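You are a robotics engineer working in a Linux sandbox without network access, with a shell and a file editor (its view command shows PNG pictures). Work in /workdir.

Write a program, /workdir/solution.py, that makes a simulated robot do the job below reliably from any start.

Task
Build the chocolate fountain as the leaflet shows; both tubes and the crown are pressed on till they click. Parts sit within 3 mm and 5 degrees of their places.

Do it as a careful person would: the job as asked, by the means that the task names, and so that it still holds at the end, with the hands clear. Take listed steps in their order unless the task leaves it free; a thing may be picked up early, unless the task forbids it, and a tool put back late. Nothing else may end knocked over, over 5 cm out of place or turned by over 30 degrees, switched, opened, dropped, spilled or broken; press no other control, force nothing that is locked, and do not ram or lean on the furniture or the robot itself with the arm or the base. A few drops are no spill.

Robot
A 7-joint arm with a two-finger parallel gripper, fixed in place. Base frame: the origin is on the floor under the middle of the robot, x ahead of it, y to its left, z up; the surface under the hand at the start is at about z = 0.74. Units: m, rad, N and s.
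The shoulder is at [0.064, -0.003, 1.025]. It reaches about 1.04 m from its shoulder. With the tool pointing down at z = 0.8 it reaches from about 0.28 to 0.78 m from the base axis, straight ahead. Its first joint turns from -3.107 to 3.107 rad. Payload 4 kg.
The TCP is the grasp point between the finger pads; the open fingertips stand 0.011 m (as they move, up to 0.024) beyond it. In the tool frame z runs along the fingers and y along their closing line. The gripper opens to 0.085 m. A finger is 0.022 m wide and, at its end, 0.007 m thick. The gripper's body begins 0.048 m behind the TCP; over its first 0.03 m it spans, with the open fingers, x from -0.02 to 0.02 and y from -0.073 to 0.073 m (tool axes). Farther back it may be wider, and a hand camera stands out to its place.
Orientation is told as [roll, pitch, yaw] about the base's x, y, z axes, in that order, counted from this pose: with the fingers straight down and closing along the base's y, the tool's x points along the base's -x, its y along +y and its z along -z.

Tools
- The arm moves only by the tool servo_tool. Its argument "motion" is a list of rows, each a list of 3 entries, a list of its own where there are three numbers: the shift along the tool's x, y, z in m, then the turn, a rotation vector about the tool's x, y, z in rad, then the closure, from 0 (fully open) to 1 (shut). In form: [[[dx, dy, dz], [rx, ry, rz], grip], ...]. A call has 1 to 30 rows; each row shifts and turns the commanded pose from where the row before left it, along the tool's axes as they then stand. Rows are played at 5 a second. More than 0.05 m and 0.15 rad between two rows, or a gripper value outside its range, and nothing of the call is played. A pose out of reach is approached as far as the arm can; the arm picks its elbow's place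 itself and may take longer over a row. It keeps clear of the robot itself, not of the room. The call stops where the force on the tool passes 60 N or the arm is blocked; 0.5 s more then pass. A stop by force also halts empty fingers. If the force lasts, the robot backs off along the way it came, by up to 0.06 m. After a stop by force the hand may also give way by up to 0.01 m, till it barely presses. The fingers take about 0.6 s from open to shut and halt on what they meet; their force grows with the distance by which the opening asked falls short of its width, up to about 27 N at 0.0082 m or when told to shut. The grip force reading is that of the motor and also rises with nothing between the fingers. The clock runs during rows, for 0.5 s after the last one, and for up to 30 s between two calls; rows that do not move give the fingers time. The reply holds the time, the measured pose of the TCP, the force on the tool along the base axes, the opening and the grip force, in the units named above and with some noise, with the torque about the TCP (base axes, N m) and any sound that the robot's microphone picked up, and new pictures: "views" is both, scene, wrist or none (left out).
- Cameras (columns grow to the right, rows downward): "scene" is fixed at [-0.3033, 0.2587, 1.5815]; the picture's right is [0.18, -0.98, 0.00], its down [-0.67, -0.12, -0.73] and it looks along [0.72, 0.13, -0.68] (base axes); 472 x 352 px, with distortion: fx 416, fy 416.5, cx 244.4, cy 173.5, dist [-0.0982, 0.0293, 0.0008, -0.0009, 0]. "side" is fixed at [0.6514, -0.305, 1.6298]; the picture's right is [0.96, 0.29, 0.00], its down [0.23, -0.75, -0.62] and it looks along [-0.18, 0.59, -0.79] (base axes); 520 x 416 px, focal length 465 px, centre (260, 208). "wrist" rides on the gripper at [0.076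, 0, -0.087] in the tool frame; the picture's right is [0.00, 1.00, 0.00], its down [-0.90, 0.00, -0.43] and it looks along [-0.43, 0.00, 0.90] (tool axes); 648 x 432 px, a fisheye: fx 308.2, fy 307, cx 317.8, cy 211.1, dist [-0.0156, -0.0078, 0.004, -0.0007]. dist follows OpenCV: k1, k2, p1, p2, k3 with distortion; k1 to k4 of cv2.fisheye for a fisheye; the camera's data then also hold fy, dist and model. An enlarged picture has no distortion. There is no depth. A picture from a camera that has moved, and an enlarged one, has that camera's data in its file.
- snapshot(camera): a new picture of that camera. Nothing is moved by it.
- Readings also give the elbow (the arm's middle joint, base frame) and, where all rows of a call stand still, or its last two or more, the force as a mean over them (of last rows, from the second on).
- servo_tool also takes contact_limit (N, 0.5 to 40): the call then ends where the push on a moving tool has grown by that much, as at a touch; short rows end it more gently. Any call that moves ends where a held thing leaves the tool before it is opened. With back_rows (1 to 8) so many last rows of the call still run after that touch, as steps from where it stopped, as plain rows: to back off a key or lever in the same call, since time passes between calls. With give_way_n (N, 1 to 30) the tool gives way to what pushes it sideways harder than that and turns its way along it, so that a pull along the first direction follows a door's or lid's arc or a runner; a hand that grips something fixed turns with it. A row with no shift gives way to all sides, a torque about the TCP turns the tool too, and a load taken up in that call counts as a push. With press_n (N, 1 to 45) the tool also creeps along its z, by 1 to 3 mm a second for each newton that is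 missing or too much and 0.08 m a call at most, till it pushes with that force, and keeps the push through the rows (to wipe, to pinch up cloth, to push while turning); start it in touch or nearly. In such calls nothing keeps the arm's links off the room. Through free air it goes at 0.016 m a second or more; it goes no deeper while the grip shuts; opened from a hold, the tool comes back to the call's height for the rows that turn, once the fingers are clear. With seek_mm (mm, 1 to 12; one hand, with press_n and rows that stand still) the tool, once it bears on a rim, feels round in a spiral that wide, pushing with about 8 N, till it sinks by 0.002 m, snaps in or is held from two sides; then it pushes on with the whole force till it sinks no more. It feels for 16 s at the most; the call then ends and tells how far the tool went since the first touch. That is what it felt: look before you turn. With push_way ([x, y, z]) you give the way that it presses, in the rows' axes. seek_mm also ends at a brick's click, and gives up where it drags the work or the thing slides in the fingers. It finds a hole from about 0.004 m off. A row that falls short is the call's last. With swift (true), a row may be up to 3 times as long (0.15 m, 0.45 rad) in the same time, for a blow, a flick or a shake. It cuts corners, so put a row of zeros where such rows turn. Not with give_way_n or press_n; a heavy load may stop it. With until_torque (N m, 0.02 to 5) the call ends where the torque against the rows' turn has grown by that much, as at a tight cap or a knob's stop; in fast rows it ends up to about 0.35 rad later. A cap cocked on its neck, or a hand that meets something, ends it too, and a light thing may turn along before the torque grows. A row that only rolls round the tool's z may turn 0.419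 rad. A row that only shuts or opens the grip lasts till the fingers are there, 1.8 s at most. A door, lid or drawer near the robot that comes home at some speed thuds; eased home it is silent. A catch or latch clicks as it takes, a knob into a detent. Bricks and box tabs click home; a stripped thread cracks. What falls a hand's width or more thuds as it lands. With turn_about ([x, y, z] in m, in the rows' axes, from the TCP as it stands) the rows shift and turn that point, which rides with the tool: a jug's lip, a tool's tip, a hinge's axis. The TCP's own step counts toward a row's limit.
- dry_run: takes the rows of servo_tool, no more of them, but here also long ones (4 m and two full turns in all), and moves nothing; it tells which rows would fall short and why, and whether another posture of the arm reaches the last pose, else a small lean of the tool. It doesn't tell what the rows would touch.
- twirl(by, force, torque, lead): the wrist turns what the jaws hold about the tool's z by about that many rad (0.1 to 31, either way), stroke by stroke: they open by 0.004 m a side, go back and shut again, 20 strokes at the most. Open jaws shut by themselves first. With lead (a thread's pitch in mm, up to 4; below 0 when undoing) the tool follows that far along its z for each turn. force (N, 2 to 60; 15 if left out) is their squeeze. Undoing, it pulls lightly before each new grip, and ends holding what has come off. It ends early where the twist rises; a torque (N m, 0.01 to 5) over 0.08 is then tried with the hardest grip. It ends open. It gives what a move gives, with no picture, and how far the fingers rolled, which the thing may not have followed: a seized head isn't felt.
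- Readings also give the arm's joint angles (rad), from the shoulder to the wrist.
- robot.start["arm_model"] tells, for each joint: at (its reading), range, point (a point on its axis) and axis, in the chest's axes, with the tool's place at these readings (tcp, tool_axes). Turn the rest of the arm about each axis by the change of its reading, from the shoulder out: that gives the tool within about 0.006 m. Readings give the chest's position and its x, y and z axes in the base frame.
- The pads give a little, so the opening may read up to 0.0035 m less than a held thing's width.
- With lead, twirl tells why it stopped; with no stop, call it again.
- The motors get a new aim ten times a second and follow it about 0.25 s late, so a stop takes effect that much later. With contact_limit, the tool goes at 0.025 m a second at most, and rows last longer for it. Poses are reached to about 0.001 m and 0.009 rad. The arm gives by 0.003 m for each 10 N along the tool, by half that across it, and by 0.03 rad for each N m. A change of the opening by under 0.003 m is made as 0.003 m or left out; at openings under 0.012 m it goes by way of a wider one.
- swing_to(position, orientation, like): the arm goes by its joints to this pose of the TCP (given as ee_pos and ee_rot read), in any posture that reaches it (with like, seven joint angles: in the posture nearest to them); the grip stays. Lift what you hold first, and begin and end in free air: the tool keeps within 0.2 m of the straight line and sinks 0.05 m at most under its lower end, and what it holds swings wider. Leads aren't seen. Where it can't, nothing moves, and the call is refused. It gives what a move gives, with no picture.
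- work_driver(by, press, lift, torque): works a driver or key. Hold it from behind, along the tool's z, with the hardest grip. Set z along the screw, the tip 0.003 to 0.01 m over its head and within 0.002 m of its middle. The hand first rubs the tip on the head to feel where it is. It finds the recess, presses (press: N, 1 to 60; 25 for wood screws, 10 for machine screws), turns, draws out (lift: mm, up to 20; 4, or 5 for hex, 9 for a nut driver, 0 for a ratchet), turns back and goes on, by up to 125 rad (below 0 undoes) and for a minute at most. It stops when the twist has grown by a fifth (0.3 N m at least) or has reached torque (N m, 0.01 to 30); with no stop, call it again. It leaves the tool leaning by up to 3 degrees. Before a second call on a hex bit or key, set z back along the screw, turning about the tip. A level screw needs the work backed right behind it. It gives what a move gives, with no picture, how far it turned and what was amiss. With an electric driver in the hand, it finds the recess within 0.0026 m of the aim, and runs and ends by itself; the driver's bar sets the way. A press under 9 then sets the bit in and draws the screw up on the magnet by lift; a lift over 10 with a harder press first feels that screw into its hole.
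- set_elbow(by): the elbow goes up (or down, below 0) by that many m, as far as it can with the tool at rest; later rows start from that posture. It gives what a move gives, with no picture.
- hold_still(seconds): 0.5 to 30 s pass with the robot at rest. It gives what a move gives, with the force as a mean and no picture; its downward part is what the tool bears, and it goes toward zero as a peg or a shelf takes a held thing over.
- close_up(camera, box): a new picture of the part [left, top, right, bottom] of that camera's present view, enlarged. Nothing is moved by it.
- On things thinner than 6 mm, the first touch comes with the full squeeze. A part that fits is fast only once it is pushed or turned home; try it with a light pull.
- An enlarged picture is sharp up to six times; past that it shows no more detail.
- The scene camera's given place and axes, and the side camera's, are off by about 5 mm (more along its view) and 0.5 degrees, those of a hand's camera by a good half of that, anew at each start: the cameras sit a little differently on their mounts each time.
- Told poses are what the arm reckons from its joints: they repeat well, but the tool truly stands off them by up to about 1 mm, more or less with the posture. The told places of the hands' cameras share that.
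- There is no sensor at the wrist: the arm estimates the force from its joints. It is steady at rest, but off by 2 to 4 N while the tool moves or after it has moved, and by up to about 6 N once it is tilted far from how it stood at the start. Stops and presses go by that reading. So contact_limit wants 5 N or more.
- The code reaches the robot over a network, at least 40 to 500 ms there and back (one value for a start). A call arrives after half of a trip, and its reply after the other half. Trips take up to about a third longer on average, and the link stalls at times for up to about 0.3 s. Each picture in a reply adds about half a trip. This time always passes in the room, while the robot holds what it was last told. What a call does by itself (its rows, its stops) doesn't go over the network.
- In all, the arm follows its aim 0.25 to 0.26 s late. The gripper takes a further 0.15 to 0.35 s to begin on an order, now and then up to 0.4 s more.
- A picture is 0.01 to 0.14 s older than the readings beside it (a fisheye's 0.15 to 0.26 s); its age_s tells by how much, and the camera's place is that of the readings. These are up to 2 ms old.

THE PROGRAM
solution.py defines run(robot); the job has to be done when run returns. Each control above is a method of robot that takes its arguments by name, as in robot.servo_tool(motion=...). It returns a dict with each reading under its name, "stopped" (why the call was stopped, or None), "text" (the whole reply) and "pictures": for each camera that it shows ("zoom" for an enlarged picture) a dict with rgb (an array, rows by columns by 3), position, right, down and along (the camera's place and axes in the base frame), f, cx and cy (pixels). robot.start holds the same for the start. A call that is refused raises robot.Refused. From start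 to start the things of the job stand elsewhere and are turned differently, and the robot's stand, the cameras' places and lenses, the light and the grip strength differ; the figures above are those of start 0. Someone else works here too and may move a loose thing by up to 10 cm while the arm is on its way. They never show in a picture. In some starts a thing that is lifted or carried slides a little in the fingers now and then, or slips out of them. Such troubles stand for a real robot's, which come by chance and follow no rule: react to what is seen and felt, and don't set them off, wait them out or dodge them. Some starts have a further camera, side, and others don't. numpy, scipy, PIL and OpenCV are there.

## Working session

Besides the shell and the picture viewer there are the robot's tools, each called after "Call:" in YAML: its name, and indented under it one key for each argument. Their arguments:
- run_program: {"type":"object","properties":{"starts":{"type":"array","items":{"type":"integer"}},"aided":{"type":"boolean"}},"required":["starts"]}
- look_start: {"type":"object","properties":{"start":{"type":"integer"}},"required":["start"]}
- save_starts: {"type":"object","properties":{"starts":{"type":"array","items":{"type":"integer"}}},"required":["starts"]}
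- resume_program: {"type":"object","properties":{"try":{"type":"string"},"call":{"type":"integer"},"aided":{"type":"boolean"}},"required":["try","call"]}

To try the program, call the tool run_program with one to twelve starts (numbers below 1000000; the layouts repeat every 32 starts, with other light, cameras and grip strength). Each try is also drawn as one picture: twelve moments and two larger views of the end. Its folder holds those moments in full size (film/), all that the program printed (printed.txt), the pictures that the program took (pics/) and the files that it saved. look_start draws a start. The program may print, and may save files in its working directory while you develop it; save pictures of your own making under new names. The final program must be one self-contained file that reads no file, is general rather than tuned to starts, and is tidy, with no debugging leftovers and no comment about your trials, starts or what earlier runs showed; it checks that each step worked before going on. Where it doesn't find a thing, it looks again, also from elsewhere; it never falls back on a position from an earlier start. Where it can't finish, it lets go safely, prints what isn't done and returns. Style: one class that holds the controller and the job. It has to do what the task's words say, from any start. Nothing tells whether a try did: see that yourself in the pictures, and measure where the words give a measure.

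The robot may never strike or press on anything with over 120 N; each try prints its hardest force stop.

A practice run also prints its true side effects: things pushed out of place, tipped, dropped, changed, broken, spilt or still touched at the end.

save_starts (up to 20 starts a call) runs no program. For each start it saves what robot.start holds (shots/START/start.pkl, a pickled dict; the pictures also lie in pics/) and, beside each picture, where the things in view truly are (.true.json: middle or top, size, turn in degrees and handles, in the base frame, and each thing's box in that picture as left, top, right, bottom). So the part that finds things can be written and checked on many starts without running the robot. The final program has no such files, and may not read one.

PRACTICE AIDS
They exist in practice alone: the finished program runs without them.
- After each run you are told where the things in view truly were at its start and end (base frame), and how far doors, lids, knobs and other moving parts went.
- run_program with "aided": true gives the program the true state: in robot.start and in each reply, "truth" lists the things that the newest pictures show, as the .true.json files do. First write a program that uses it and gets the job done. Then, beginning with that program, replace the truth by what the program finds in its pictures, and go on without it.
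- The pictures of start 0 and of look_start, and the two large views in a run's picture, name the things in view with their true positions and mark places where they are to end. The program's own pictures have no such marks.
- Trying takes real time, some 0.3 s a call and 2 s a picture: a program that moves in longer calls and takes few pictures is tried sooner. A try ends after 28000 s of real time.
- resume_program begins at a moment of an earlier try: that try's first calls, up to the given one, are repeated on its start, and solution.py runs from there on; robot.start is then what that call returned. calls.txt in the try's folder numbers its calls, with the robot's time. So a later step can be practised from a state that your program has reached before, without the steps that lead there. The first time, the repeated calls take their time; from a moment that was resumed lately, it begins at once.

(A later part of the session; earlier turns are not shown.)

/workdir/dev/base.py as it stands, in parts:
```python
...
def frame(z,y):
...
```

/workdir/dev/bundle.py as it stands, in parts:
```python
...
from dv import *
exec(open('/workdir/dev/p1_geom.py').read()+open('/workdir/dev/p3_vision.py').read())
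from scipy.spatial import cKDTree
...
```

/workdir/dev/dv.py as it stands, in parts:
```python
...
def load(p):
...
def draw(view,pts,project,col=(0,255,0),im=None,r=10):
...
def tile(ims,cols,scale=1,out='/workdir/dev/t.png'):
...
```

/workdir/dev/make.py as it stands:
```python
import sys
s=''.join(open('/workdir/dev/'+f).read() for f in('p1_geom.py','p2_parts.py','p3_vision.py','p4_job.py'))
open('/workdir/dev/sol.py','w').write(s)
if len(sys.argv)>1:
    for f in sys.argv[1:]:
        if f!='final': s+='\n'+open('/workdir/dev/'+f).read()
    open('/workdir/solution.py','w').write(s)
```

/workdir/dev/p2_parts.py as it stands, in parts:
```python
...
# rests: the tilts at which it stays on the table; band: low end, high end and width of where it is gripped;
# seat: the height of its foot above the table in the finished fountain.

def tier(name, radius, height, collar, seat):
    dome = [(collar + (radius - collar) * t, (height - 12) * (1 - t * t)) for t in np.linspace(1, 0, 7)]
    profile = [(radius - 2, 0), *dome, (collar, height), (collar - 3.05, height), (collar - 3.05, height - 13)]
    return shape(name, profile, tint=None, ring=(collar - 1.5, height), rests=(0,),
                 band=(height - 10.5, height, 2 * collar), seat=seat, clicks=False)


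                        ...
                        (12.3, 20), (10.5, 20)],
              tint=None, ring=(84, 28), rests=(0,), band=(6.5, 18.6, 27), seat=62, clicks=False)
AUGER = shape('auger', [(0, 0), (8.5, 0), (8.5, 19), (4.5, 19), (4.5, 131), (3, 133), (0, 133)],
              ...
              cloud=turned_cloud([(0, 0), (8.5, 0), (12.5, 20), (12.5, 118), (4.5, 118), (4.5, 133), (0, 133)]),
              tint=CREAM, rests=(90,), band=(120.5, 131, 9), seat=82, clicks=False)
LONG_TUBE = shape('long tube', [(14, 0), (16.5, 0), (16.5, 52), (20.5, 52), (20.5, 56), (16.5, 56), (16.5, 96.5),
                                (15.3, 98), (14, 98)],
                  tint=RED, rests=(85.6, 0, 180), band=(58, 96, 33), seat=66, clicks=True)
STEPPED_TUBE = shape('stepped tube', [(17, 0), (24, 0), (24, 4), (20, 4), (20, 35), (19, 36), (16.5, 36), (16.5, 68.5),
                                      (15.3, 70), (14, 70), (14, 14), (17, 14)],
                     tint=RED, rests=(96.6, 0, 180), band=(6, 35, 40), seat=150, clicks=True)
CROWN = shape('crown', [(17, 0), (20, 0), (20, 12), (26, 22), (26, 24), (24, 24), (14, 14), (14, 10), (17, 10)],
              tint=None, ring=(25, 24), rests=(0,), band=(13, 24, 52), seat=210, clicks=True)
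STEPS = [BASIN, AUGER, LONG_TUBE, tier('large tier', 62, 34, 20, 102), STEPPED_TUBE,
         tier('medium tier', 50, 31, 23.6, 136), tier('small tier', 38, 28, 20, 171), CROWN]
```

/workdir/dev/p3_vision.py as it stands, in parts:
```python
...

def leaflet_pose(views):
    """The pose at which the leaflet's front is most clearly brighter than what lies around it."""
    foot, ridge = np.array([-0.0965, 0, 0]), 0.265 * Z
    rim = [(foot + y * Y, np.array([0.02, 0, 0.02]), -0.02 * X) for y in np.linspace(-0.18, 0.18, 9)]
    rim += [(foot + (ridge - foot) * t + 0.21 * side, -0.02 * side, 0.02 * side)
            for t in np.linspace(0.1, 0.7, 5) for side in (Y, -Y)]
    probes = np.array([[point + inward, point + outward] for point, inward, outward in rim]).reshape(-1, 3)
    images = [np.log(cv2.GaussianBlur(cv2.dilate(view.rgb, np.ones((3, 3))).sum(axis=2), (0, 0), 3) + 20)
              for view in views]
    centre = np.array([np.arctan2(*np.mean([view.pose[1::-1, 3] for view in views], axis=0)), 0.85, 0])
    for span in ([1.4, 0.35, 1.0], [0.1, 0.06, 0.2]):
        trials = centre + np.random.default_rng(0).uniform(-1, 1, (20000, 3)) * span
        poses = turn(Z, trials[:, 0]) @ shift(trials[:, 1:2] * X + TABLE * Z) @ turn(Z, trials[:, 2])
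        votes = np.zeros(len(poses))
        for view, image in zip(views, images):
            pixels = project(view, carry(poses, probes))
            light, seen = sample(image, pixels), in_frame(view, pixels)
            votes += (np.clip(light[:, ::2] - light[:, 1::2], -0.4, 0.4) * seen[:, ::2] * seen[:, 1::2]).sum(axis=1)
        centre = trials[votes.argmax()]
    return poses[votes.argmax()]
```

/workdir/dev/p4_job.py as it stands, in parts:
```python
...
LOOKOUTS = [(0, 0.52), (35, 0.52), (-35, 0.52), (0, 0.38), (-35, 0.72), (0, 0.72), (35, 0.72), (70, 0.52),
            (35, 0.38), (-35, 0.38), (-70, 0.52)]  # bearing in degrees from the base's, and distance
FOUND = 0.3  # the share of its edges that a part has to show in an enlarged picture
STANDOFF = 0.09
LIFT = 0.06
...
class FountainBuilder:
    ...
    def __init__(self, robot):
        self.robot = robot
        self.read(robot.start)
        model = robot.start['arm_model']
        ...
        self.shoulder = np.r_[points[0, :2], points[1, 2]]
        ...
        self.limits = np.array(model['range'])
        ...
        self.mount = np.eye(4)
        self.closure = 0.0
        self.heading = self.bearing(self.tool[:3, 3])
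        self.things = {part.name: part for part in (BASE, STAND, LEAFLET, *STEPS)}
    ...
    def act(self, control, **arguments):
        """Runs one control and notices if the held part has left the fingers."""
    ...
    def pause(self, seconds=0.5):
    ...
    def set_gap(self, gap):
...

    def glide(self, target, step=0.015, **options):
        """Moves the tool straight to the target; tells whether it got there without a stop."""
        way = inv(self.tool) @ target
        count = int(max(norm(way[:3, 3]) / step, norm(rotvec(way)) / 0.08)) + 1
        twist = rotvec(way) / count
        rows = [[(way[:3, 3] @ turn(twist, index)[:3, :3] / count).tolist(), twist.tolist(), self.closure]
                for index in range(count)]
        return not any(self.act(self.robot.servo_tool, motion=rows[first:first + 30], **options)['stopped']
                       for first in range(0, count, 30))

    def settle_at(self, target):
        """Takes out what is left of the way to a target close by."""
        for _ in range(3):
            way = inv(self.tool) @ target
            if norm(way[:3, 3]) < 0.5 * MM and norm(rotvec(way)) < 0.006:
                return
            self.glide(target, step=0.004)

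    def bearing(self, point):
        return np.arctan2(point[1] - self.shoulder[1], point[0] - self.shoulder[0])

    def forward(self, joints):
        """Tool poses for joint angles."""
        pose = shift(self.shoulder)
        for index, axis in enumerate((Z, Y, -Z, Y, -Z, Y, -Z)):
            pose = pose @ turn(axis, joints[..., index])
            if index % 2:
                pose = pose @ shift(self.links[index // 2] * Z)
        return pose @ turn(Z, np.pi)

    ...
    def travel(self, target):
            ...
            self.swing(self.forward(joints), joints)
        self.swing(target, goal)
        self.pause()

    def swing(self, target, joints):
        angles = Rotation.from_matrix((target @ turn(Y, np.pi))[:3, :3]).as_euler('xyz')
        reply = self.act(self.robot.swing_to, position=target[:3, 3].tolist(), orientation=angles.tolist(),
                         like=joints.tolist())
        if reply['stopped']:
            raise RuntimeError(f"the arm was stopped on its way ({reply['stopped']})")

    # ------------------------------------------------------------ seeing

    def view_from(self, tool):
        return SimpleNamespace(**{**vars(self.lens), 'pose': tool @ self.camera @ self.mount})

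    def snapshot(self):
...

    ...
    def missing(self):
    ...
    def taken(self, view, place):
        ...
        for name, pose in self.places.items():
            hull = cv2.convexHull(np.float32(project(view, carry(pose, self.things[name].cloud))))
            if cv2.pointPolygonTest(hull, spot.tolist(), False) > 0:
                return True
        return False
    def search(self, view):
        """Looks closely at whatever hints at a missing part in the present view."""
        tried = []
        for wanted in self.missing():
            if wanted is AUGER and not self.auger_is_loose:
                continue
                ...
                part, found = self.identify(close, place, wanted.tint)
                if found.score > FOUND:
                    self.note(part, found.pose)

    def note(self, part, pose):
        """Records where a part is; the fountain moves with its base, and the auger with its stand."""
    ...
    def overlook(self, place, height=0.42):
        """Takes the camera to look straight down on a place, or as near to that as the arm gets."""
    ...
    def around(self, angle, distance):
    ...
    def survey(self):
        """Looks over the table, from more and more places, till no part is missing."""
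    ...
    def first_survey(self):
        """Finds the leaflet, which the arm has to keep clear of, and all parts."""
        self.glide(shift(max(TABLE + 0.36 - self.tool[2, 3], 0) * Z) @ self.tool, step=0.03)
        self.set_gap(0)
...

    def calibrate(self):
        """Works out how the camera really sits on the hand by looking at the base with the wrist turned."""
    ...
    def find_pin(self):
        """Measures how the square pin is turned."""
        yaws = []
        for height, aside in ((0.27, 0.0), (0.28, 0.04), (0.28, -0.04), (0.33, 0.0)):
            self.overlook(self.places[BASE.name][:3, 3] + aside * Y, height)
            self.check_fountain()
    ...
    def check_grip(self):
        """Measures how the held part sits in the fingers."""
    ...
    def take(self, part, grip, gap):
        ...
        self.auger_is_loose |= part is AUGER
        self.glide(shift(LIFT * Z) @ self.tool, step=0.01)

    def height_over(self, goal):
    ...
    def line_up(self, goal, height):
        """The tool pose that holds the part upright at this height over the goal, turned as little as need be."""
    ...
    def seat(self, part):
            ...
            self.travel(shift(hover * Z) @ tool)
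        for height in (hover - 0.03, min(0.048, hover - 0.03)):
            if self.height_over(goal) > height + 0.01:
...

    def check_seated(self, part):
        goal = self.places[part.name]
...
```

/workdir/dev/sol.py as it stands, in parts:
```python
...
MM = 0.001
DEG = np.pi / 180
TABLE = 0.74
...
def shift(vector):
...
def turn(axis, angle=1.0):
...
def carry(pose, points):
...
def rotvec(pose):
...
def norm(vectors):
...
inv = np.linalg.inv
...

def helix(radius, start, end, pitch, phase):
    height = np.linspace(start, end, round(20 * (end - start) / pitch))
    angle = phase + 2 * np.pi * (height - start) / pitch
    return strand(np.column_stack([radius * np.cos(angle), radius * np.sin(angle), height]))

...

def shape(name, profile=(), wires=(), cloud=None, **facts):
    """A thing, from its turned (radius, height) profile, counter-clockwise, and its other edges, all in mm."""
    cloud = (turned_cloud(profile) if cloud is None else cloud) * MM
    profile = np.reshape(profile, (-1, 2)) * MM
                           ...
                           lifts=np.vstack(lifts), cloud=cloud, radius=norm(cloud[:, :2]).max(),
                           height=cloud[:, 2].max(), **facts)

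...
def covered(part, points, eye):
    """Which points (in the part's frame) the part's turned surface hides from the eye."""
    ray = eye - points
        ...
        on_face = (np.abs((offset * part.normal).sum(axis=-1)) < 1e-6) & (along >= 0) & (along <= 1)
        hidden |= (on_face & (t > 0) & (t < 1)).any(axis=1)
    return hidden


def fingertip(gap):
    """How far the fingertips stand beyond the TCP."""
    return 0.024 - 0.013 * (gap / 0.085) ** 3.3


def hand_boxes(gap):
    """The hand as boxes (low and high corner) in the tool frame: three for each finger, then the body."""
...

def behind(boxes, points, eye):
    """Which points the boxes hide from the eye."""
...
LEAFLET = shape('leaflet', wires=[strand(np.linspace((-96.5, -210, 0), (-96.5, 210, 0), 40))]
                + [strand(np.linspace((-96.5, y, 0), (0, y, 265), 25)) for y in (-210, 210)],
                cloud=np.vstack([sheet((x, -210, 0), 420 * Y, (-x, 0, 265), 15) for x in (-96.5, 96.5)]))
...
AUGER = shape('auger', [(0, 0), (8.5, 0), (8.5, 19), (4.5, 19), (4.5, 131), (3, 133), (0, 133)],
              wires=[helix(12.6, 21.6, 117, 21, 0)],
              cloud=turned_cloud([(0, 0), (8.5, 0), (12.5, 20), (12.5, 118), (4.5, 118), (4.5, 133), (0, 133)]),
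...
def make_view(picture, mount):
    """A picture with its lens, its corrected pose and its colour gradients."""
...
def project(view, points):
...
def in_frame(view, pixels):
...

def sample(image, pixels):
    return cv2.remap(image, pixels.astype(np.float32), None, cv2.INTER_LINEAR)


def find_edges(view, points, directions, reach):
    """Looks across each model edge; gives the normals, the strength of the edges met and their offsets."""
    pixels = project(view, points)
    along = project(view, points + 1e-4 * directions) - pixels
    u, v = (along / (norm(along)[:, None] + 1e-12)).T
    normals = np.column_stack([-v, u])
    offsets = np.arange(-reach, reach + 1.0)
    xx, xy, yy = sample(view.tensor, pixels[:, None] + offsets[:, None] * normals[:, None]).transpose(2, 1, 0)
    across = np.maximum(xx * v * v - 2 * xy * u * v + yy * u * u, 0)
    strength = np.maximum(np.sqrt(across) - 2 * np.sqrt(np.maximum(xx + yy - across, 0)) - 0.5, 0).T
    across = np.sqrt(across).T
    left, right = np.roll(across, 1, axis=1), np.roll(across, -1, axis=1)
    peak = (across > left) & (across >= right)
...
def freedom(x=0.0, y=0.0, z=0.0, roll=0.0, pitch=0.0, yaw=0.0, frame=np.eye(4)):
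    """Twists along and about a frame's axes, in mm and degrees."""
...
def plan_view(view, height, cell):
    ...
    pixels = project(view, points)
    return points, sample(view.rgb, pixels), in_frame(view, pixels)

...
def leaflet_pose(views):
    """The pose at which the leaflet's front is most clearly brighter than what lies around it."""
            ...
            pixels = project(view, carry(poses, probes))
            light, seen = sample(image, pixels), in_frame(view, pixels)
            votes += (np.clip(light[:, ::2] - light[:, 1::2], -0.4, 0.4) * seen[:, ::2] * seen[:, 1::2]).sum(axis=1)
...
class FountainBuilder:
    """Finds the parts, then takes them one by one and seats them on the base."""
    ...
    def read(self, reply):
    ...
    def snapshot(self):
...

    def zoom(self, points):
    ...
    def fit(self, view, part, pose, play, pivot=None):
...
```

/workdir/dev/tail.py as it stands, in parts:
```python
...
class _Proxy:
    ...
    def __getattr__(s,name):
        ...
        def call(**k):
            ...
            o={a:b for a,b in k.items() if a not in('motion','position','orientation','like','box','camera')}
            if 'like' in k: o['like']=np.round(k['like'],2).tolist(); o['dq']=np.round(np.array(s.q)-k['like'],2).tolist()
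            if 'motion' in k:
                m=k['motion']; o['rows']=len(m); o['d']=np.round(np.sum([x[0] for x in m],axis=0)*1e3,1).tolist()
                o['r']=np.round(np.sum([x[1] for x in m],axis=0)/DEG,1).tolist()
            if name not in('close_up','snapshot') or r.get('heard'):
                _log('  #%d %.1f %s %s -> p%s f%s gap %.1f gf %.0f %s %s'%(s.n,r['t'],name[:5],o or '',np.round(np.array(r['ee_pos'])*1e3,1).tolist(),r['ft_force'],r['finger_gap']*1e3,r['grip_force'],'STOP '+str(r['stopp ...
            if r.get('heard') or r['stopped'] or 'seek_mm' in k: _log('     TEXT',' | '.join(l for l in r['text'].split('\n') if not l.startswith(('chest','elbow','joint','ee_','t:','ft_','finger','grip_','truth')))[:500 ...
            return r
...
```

View /workdir/dev/t.png

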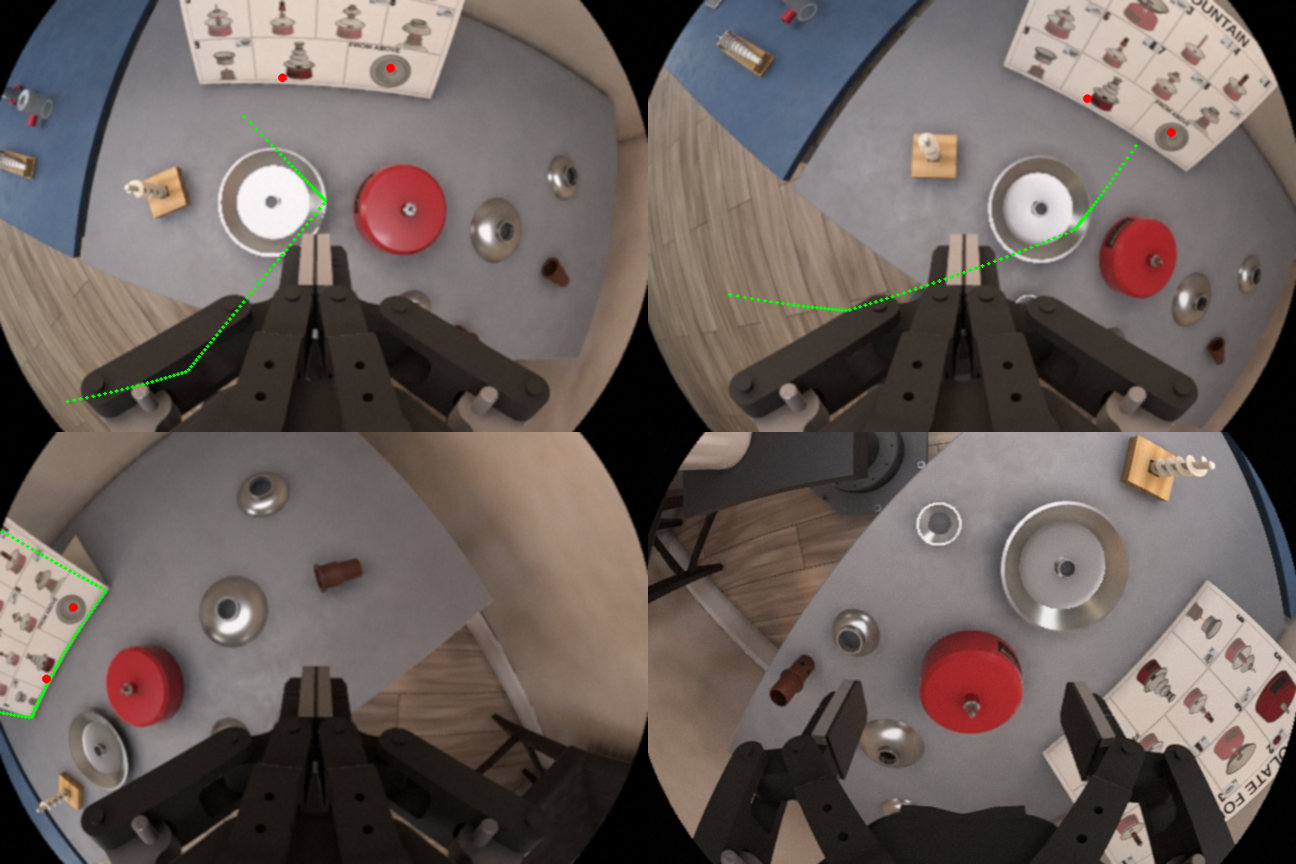

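```bash
cd /workdir && python - <<'E'
s=open('dev/p3_vision.py').read()
s=s.replace('''def sample(image, pixels):
    return cv2.remap(image, pixels.astype(np.float32), None, cv2.INTER_LINEAR)
''','''def sample(image, pixels):
    return cv2.remap(image, pixels.astype(np.float32), None, cv2.INTER_LINEAR)


def silhouette(view, points):
    return cv2.convexHull(np.int32(np.rint(project(view, points))))


def open_area(view, clouds):
    """A mask of the picture that is 1 where none of the convex clouds is in the way."""
    pixels = np.dstack(np.meshgrid(*map(np.arange, view.size)))
    area = np.float32(in_frame(view, pixels))
    for cloud in clouds:
        cv2.fillConvexPoly(area, silhouette(view, cloud), 0)
    return cv2.erode(area, np.ones((9, 9)))
''')
s=s.replace("return points, sample(view.rgb, pixels), in_frame(view, pixels)","return points, sample(view.rgb, pixels), sample(view.open, pixels) > 0.5")
s=s.replace("light, seen = sample(image, pixels), in_frame(view, pixels)","light, seen = sample(image, pixels), sample(view.open, pixels)")
open('dev/p3_vision.py','w').write(s)

s=open('dev/p1_geom.py').read()
s=s.replace('''def shape(name, profile=(), wires=(), cloud=None, **facts):
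    """A thing, from its turned (radius, height) profile, counter-clockwise, and its other edges, all in mm."""
''','''def shape(name, profile=(), wires=(), cloud=None, flight=None, **facts):
    """A thing, from its turned (radius, height) profile, counter-clockwise, and its other edges, all in mm."""
    wires = [helix(*flight)] if flight else wires
''')
s=s.replace("height=cloud[:, 2].max(), **facts)","height=cloud[:, 2].max(), flight=flight, **facts)")
s=s.replace('''def helix(radius, start, end, pitch, phase):
    height = np.linspace(start, end, round(20 * (end - start) / pitch))
    angle = phase + 2 * np.pi * (height - start) / pitch
''','''def helix(radius, start, end, pitch):
    height = np.linspace(start, end, round(30 * (end - start) / pitch))
    angle = 2 * np.pi * (height - start) / pitch
''')
s=s.replace('''    """Which points (in the part's frame) the part's turned surface hides from the eye."""''','''    """Which points (in the part's frame) the part hides from the eye."""''')
s=s.replace('''        hidden |= (on_face & (t > 0) & (t < 1)).any(axis=1)
    return hidden
''','''        hidden |= (on_face & (t > 0) & (t < 1)).any(axis=1)
    if part.flight:
        radius, start, end, pitch = np.array(part.flight) * MM
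        path = points[:, None] + np.arange(0.001, 0.045, 0.002)[:, None] * (ray / norm(ray)[:, None])[:, None]
        turns = (path[..., 2] - start) / pitch - np.unwrap(np.arctan2(path[..., 1], path[..., 0])) / (2 * np.pi)
        inside = (norm(path[..., :2]) < radius) & (path[..., 2] > start) & (path[..., 2] < end)
        hidden |= ((np.diff(np.floor(turns)) != 0) & inside[:, 1:]).any(axis=1)
    return hidden
''')
s=s.replace('''def behind(boxes''','''def box_corners(boxes):
    return np.stack([boxes[:, pick, [0, 1, 2]] for pick in np.ndindex(2, 2, 2)], axis=1)


def behind(boxes''')
open('dev/p1_geom.py','w').write(s)

s=open('dev/p2_parts.py').read()
s=s.replace("wires=[helix(12.6, 21.6, 117, 21, 0)],","flight=(12.6, 21.6, 117, 21),")
open('dev/p2_parts.py','w').write(s)

s=open('dev/p4_job.py').read()
s=s.replace('''        return make_view(self.robot.snapshot(camera='wrist')['pictures']['wrist'], self.mount)
''','''        return self.masked(make_view(self.robot.snapshot(camera='wrist')['pictures']['wrist'], self.mount))

    def masked(self, view):
        """The view, with a mask of what the hand and its load leave open."""
        clouds = list(box_corners(hand_boxes(self.gap)[:7]))
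        if self.held:
            clouds.append(carry(self.grip, self.held.cloud))
        view.open = open_area(view, [carry(self.tool, cloud) for cloud in clouds])
        return view
''')
open('dev/p4_job.py','w').write(s)
E
python dev/make.py; cat > dev/d5.py <<'E'
import sys; sys.path.insert(0,'/workdir/dev')
from dv import *
from sol import *
b=FountainBuilder(SimpleNamespace(start=pickle.load(open('/workdir/shots/0/start.pkl','rb'))))
def mv(f,gap):
    v=make_view(load(f),np.eye(4)); b.tool=v.pose@inv(b.camera); b.gap=gap; return b.masked(v)
ims=[]
for d,gap in [('/workdir/runs/013_start0/',0)]+[('/workdir/runs/010_start%d/'%k,.085) for k in range(96,108)]:
    V=[mv(f,gap) for f in sorted(glob.glob(d+'pics/*wrist.png'))[1:4]]
    if gap: V=[V[1],V[0],V[2]]
    try: t=json.load(open(d+'log.json'))['truth'].get('fountain leaflet')
    except: t=None
    o=[]
    for n in (1,2,3):
        P=leaflet_pose(V[:n]); r=[]
        for v in V[:n]:
            b.tool=v.pose@inv(b.camera); f=b.fit(v,LEAFLET,P,freedom(15,15,2,yaw=4)); r.append((f.score*f.count,f))
        f=max(r,key=lambda e:e[0])[1]
        o.append('%s %.0f -> %s %.0f s%.2f n%d'%((P[:2,3]*1e3).round(),np.degrees(np.arctan2(P[1,0],P[0,0]))-90,(f.pose[:2,3]*1e3).round(),np.degrees(np.arctan2(f.pose[1,0],f.pose[0,0]))-90,f.score,f.count))
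    print(d[-4:],' | '.join(o),t and (t['centre'][:2],t['yaw']))
    im=V[0].rgb[:,:,::-1]*(0.4+0.6*V[0].open[...,None]); ims.append(draw(V[0],carry(f.pose,LEAFLET.edges[:,:3]),project,im=im.astype(np.uint8).copy()))
tile(ims[:6],3,.8)
E
python dev/d5.py
```

```text
rt0/ [514. 712.] -39 -> [497. 716.] -37 s0.59 n73 | [512. 712.] -38 -> [506. 707.] -37 s0.69 n69 | [512. 710.] -39 -> [506. 707.] -37 s0.69 n69 None
t96/ [512. 712.] -37 -> [508. 711.] -36 s0.73 n69 | [509. 712.] -37 -> [508. 711.] -36 s0.73 n69 | [509. 709.] -39 -> [511. 707.] -36 s0.85 n61 ([0.506, 0.703], -36.0)
t97/ [562. 714.] -46 -> [571. 725.] -44 s0.76 n64 | [560. 717.] -47 -> [571. 725.] -44 s0.76 n64 | [561. 714.] -46 -> [571. 725.] -44 s0.76 n64 ([0.567, 0.722], -45.0)
t98/ [277. 894.] -45 -> [283. 886.] -47 s0.72 n65 | [281. 898.] -46 -> [281. 889.] -47 s0.91 n53 | [279. 896.] -46 -> [281. 889.] -47 s0.91 n53 ([0.281, 0.887], -47.0)
t99/ [484. 798.] -53 -> [492. 814.] -52 s0.74 n62 | [484. 797.] -52 -> [492. 814.] -52 s0.74 n62 | [483. 797.] -52 -> [493. 814.] -52 s0.74 n62 ([0.489, 0.815], -52.0)
100/ [440. 794.] -39 -> [441. 815.] -38 s0.72 n63 | [434. 803.] -39 -> [441. 815.] -38 s0.72 n63 | [439. 802.] -40 -> [441. 815.] -38 s0.72 n63 ([0.438, 0.816], -37.0)
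101/ [456. 713.] -59 -> [461. 716.] -55 s0.67 n73 | [460. 720.] -57 -> [458. 720.] -55 s0.71 n66 | [454. 701.] -54 -> [461. 716.] -55 s0.67 n73 ([0.46, 0.713], -55.0)
102/ [338. 792.] -54 -> [337. 780.] -55 s0.61 n73 | [336. 785.] -54 -> [328. 784.] -55 s0.79 n63 | [348. 773.] -54 -> [328. 784.] -55 s0.79 n63 ([0.33, 0.78], -54.0)
103/ [365. 855.] -40 -> [374. 852.] -37 s0.76 n63 | [365. 847.] -38 -> [374. 851.] -37 s0.76 n63 | [363. 844.] -37 -> [374. 852.] -37 s0.77 n63 None
104/ [383. 790.] -33 -> [390. 777.] -33 s0.75 n69 | [379. 789.] -33 -> [390. 777.] -33 s0.76 n67 | [386. 784.] -32 -> [390. 777.] -33 s0.75 n68 ([0.39, 0.772], -33.0)
105/ [511. 685.] -45 -> [517. 695.] -42 s0.74 n71 | [514. 689.] -45 -> [517. 695.] -42 s0.73 n71 | [512. 683.] -44 -> [517. 695.] -42 s0.74 n71 ([0.515, 0.69], -42.0)
106/ [355. 832.] -50 -> [362. 827.] -49 s0.73 n66 | [351. 823.] -50 -> [362. 827.] -49 s0.73 n66 | [356. 807.] -48 -> [362. 827.] -49 s0.73 n66 ([0.36, 0.822], -49.0)
107/ [200. 530.] -67 -> [213. 524.] -72 s0.18 n87 | [470. 851.] -60 -> [484. 877.] -63 s0.93 n49 | [476. 850.] -61 -> [485. 877.] -63 s0.93 n49 ([0.476, 0.872], -62.0)
```

```bash
cd /workdir && python - <<'E'
s=open('dev/p3_vision.py').read()
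a=s.index('def leaflet_pose')
s=s[:a]+'''def leaflet_pose(view):
    """The pose at which the leaflet's front is most clearly brighter than what lies around it."""
    foot, ridge = np.array([-0.0965, 0, 0]), 0.265 * Z
    rim = [(foot + y * Y, np.array([0.02, 0, 0.02]), -0.02 * X) for y in np.linspace(-0.18, 0.18, 9)]
    rim += [(foot + (ridge - foot) * t + 0.21 * side, -0.02 * side, 0.02 * side)
            for t in np.linspace(0.1, 0.7, 5) for side in (Y, -Y)]
    probes = np.array([[point + inward, point + outward] for point, inward, outward in rim]).reshape(-1, 3)
    image = np.log(cv2.GaussianBlur(cv2.dilate(view.rgb, np.ones((3, 3))).sum(axis=2), (0, 0), 3) + 20)
    centre = np.array([np.arctan2(*view.pose[1::-1, 3]), 0.9, 0])
    for span in ([1.2, 0.3, 0.8], [0.1, 0.06, 0.2]):
        trials = centre + np.random.default_rng(0).uniform(-1, 1, (20000, 3)) * span
        poses = turn(Z, trials[:, 0]) @ shift(trials[:, 1:2] * X + TABLE * Z) @ turn(Z, trials[:, 2])
        pixels = project(view, carry(poses, probes))
        light, seen = sample(image, pixels), sample(view.open, pixels)
        votes = (np.clip(light[:, ::2] - light[:, 1::2], -0.4, 0.4) * seen[:, ::2] * seen[:, 1::2]).sum(axis=1)
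        centre = trials[votes.argmax()]
    return poses[votes.argmax()]
'''
open('dev/p3_vision.py','w').write(s)

s=open('dev/p2_parts.py').read()
s=s.replace("# seat: the height of its foot above the table in the finished fountain.","# seat: the height of its foot above the table in the finished fountain;\n# gates: the heights over the seat at which a close fit begins on its way down.")
s=s.replace("def tier(name, radius, height, collar, seat):","def tier(name, radius, height, collar, seat, gate):")
s=s.replace("seat=seat, clicks=False)","seat=seat, gates=(gate,), clicks=False)")
s=s.replace("seat=62, clicks","seat=62, gates=(20,), clicks").replace("seat=82, clicks","seat=82, gates=(16,), clicks").replace("seat=66, clicks","seat=66, gates=(133, 16), clicks").replace("seat=150, clicks","seat=150, gates=(35, 14), clicks").replace("seat=210, clicks","seat=210, gates=(10,), clicks")
s=s.replace("20, 102)","20, 102, 41)").replace("23.6, 136)","23.6, 136, 32)").replace("20, 171)","20, 171, 34)")
open('dev/p2_parts.py','w').write(s)

s=open('dev/p4_job.py').read()
def sub(a,b,new):
    global s
    i=s.index(a); j=s.index(b,i); s=s[:i]+new+s[j:]
s=s.replace("        self.closure = 0.0\n","        self.aim = self.tool\n        self.closure = 0.0\n")
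sub("    def glide(","    def bearing(",'''    def glide(self, target, step=0.015, **options):
        """Moves the tool straight to the target; tells whether it got there without a stop."""
        way = inv(self.aim) @ target
        count = int(max(norm(way[:3, 3]) / step, norm(rotvec(way)) / 0.08)) + 1
        twist = rotvec(way) / count
        rows = [[(way[:3, 3] @ turn(twist, index)[:3, :3] / count).tolist(), twist.tolist(), self.closure]
                for index in range(count)]
        for first in range(0, count, 30):
            stopped = self.act(self.robot.servo_tool, motion=rows[first:first + 30], **options)['stopped']
            self.aim = self.tool if stopped else target
            if stopped:
                return False
        return True

    def nudge(self, way, step=0.015, **options):
        return self.glide(shift(way) @ self.aim, step, **options)

    def settle_at(self, target, focus=0 * Z):
        """Takes out what is left of the way to a target close by, as measured at a point of the tool frame."""
        for _ in range(5):
            miss = carry(target, focus[None])[0] - carry(self.tool, focus[None])[0]
            if norm(rotvec(inv(self.tool) @ target)) > 0.014:
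                self.glide(target @ inv(self.tool) @ self.aim, step=0.004)
            elif norm(miss * [1, 1, 0.5]) > 0.45 * MM:
                self.nudge(0.7 * miss, step=0.004)
            else:
                return

''')
sub("    def swing(","    # ------------------------------------------------------------ seeing",'''    def swing(self, target, joints):
        """Swings by the joints to the target, or steers the tool along that way where the swing is refused."""
        angles = Rotation.from_matrix((target @ turn(Y, np.pi))[:3, :3]).as_euler('xyz')
        try:
            arrived = not self.act(self.robot.swing_to, position=target[:3, 3].tolist(),
                                   orientation=angles.tolist(), like=joints.tolist())['stopped']
            self.aim = target if arrived else self.tool
        except self.robot.Refused:
            way = self.forward(np.linspace(self.joints, joints, 2 + int(np.abs(joints - self.joints).max() / 0.3)))
            arrived = all(self.glide(pose, step=0.03) for pose in [*way[1:-1], target])
        if not arrived:
            raise RuntimeError('the arm was stopped on its way')

''')
s=s.replace("        self.swing(target, goal)\n        self.pause()\n","        self.swing(target, goal)\n        self.pause()\n")
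s=s.replace('''            hull = cv2.convexHull(np.float32(project(view, carry(pose, self.things[name].cloud))))
            if cv2.pointPolygonTest(hull, spot.tolist(), False) > 0:
''','''            if cv2.pointPolygonTest(silhouette(view, carry(pose, self.things[name].cloud)), spot.tolist(), False) > 0:
''')
s=s.replace('''        tried = []
        for wanted in self.missing():
''','''        if LEAFLET.name not in self.places:
            found = self.fit(view, LEAFLET, leaflet_pose(view), freedom(15, 15, 2, yaw=4))
            if found.score > 0.5 and found.count > 40:
                self.note(LEAFLET, found.pose)
        tried = []
        for wanted in self.missing():
''')
s=s.replace("                if found.score > FOUND:\n                    self.note(part, found.pose)","                if found.score > (FOUND if part.tint else FOUND_STEEL):\n                    self.note(part, found.pose)")
s=s.replace("STANDOFF = 0.09","FOUND_STEEL = 0.42\nSTANDOFF = 0.09")
sub("        self.glide(shift(max(TABLE + 0.36","    def calibrate",'''        self.nudge(max(TABLE + 0.36 - self.tool[2, 3], 0) * Z, step=0.03)
        self.set_gap(0)
        for angle, distance in LOOKOUTS[:3]:
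            self.overlook(self.around(angle * DEG, distance), 0.5)
            self.search(self.snapshot())
            if LEAFLET.name in self.places:
                self.heading = self.bearing(self.places[LEAFLET.name][:3, 3])
                break
        self.survey()

''')
s=s.replace("self.glide(shift(LIFT * Z) @ self.tool, step=0.01)","self.nudge(LIFT * Z, step=0.01)")
s=s.replace("        yaws = []\n        for height, aside","        yaws = []\n        self.set_gap(0.085)\n        for height, aside")
s=s.replace("((0.27, 0.0), (0.28, 0.04), (0.28, -0.04), (0.33, 0.0))","((0.28, 0.0), (0.31, 0.02), (0.31, -0.02), (0.34, 0.0))")
sub("        for height in (hover - 0.03","    def check_seated",'''        for gate in np.array(part.gates) * MM:
            if self.height_over(goal) > gate + 0.01:
                if not self.glide(self.line_up(goal, gate + 0.006), step=0.005, contact_limit=7):
                    raise RuntimeError(f'the {part.name} caught on the fountain')
                self.check_grip()
                self.settle_at(self.line_up(goal, gate + 0.005), self.grip[:3, 3])
                self.nudge(-0.011 * Z, step=0.002, contact_limit=7)
        self.nudge(-(self.height_over(goal) + 0.008) * Z, step=0.003, contact_limit=7)
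        if self.height_over(goal) > 0.006:
            raise RuntimeError(f'the {part.name} caught on the fountain')
        if part.clicks:
            self.press_home(part)
        self.let_go(goal)

    def press_home(self, part):
        """Pushes the held part down till it clicks."""
        for _ in range(14):
            self.nudge(-0.002 * Z, step=0.001)
            if 'snap' in str(self.reply.get('heard')) or self.reply['ft_force'][2] > 40:
                break

    def let_go(self, pose):
        """Eases off, opens the fingers and draws the hand back from the part, which is now at the pose."""
        part = self.held
        if self.tool[2, 3] - self.aim[2, 3] > 0.0015:
            self.nudge((self.tool[2, 3] - self.aim[2, 3]) * Z, step=0.003)
        self.held = None
        self.set_gap(self.opening)
        self.places[part.name] = pose
        self.glide(self.aim @ shift(-STANDOFF * Z), step=0.01)

''')
open('dev/p4_job.py','w').write(s)
s=open('dev/tail.py').read()
s=s.replace("            if name not in('close_up','snapshot') or r.get('heard'):","            if name not in('close_up','snapshot','hold_still') or r.get('heard'):")
s=s.replace("if r.get('heard') or r['stopped'] or 'seek_mm' in k:","if r.get('heard') or r.get('stopped') and 'changed by as much' not in r['stopped'] or 'seek_mm' in k:")
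s=s.replace("'STOP '+str(r['stopped'])","'STOP '+str(r['stopped'])[11:17]")
s=s.replace("o['like']=np.round(k['like'],2).tolist(); o['dq']=np.round(np.array(s.q)-k['like'],2).tolist()","o=str(np.round(k['like'],2))+' dq%.2f'%np.abs(np.array(s.q)-k['like']).max()")
s=s.replace("""m=k['motion']; o['rows']=len(m); o['d']=np.round(np.sum([x[0] for x in m],axis=0)*1e3,1).tolist()
                o['r']=np.round(np.sum([x[1] for x in m],axis=0)/DEG,1).tolist()""","""m=k['motion']; o='%s %dx d%s r%.1f'%(' '.join('%s=%s'%(a[:4],b) for a,b in o.items()),len(m),np.round(np.sum([x[0] for x in m],axis=0)*1e3,1),norm(np.sum([x[1] for x in m],axis=0))/DEG)""")
open('dev/tail.py','w').write(s)
E
python dev/make.py tail.py
```

```text
(no output)
```

Call:
run_program:
  starts: [0]
  aided: true

```text
start 0: the program ran to its end; ended at 630 s after 405 calls; force stops 0; side effects: none; picture: runs/015_start0/film.png
truly, at the start (base frame, m): fountain base middle [0.452, 0.368, 0.789], turned -146.0 degrees; steel basin middle [0.285, 0.488, 0.754], turned -47.0 degrees; white auger middle [0.133, 0.604, 0.814], turned -13.0 degrees; large tier middle [0.605, 0.227, 0.757], turned -29.0 degrees; medium tier middle [0.828, 0.216, 0.756], turned -12.0 degrees; small tier middle [0.385, 0.2, 0.754], turned -90.0 degrees; long tube middle [0.438, 0.103, 0.789], turned -34.0 degrees; stepped tube middle [0.691, 0.06, 0.76], turned -63.0 degrees; steel crown middle [0.234, 0.328, 0.752], turned 97.0 degrees; auger stand middle [0.133, 0.604, 0.752], turned -13.0 degrees
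truly, at the end (base frame, m): fountain base middle [0.452, 0.368, 0.789], turned -146.0 degrees; steel basin middle [0.452, 0.368, 0.816], turned -78.0 degrees; white auger middle [0.451, 0.368, 0.888], turned -56.0 degrees; large tier middle [0.451, 0.368, 0.859], turned 176.0 degrees; medium tier middle [0.859, 0.127, 0.756], turned -13.0 degrees; small tier middle [0.385, 0.2, 0.754], turned -90.0 degrees; long tube middle [0.452, 0.368, 0.855], turned -21.0 degrees; stepped tube middle [0.452, 0.368, 0.927], turned -68.0 degrees; steel crown middle [0.234, 0.328, 0.752], turned 97.0 degrees
**k)
  File "solution.py", line 980, in take
    pose = self.measure(part)
  File "solution.py", line 1157, in g
    r=f(s,*a,**k)
  File "solution.py", line 883, in measure
    raise RuntimeError(f'the {thing.name} is no longer where it was')
RuntimeError: the medium tier is no longer where it was
```

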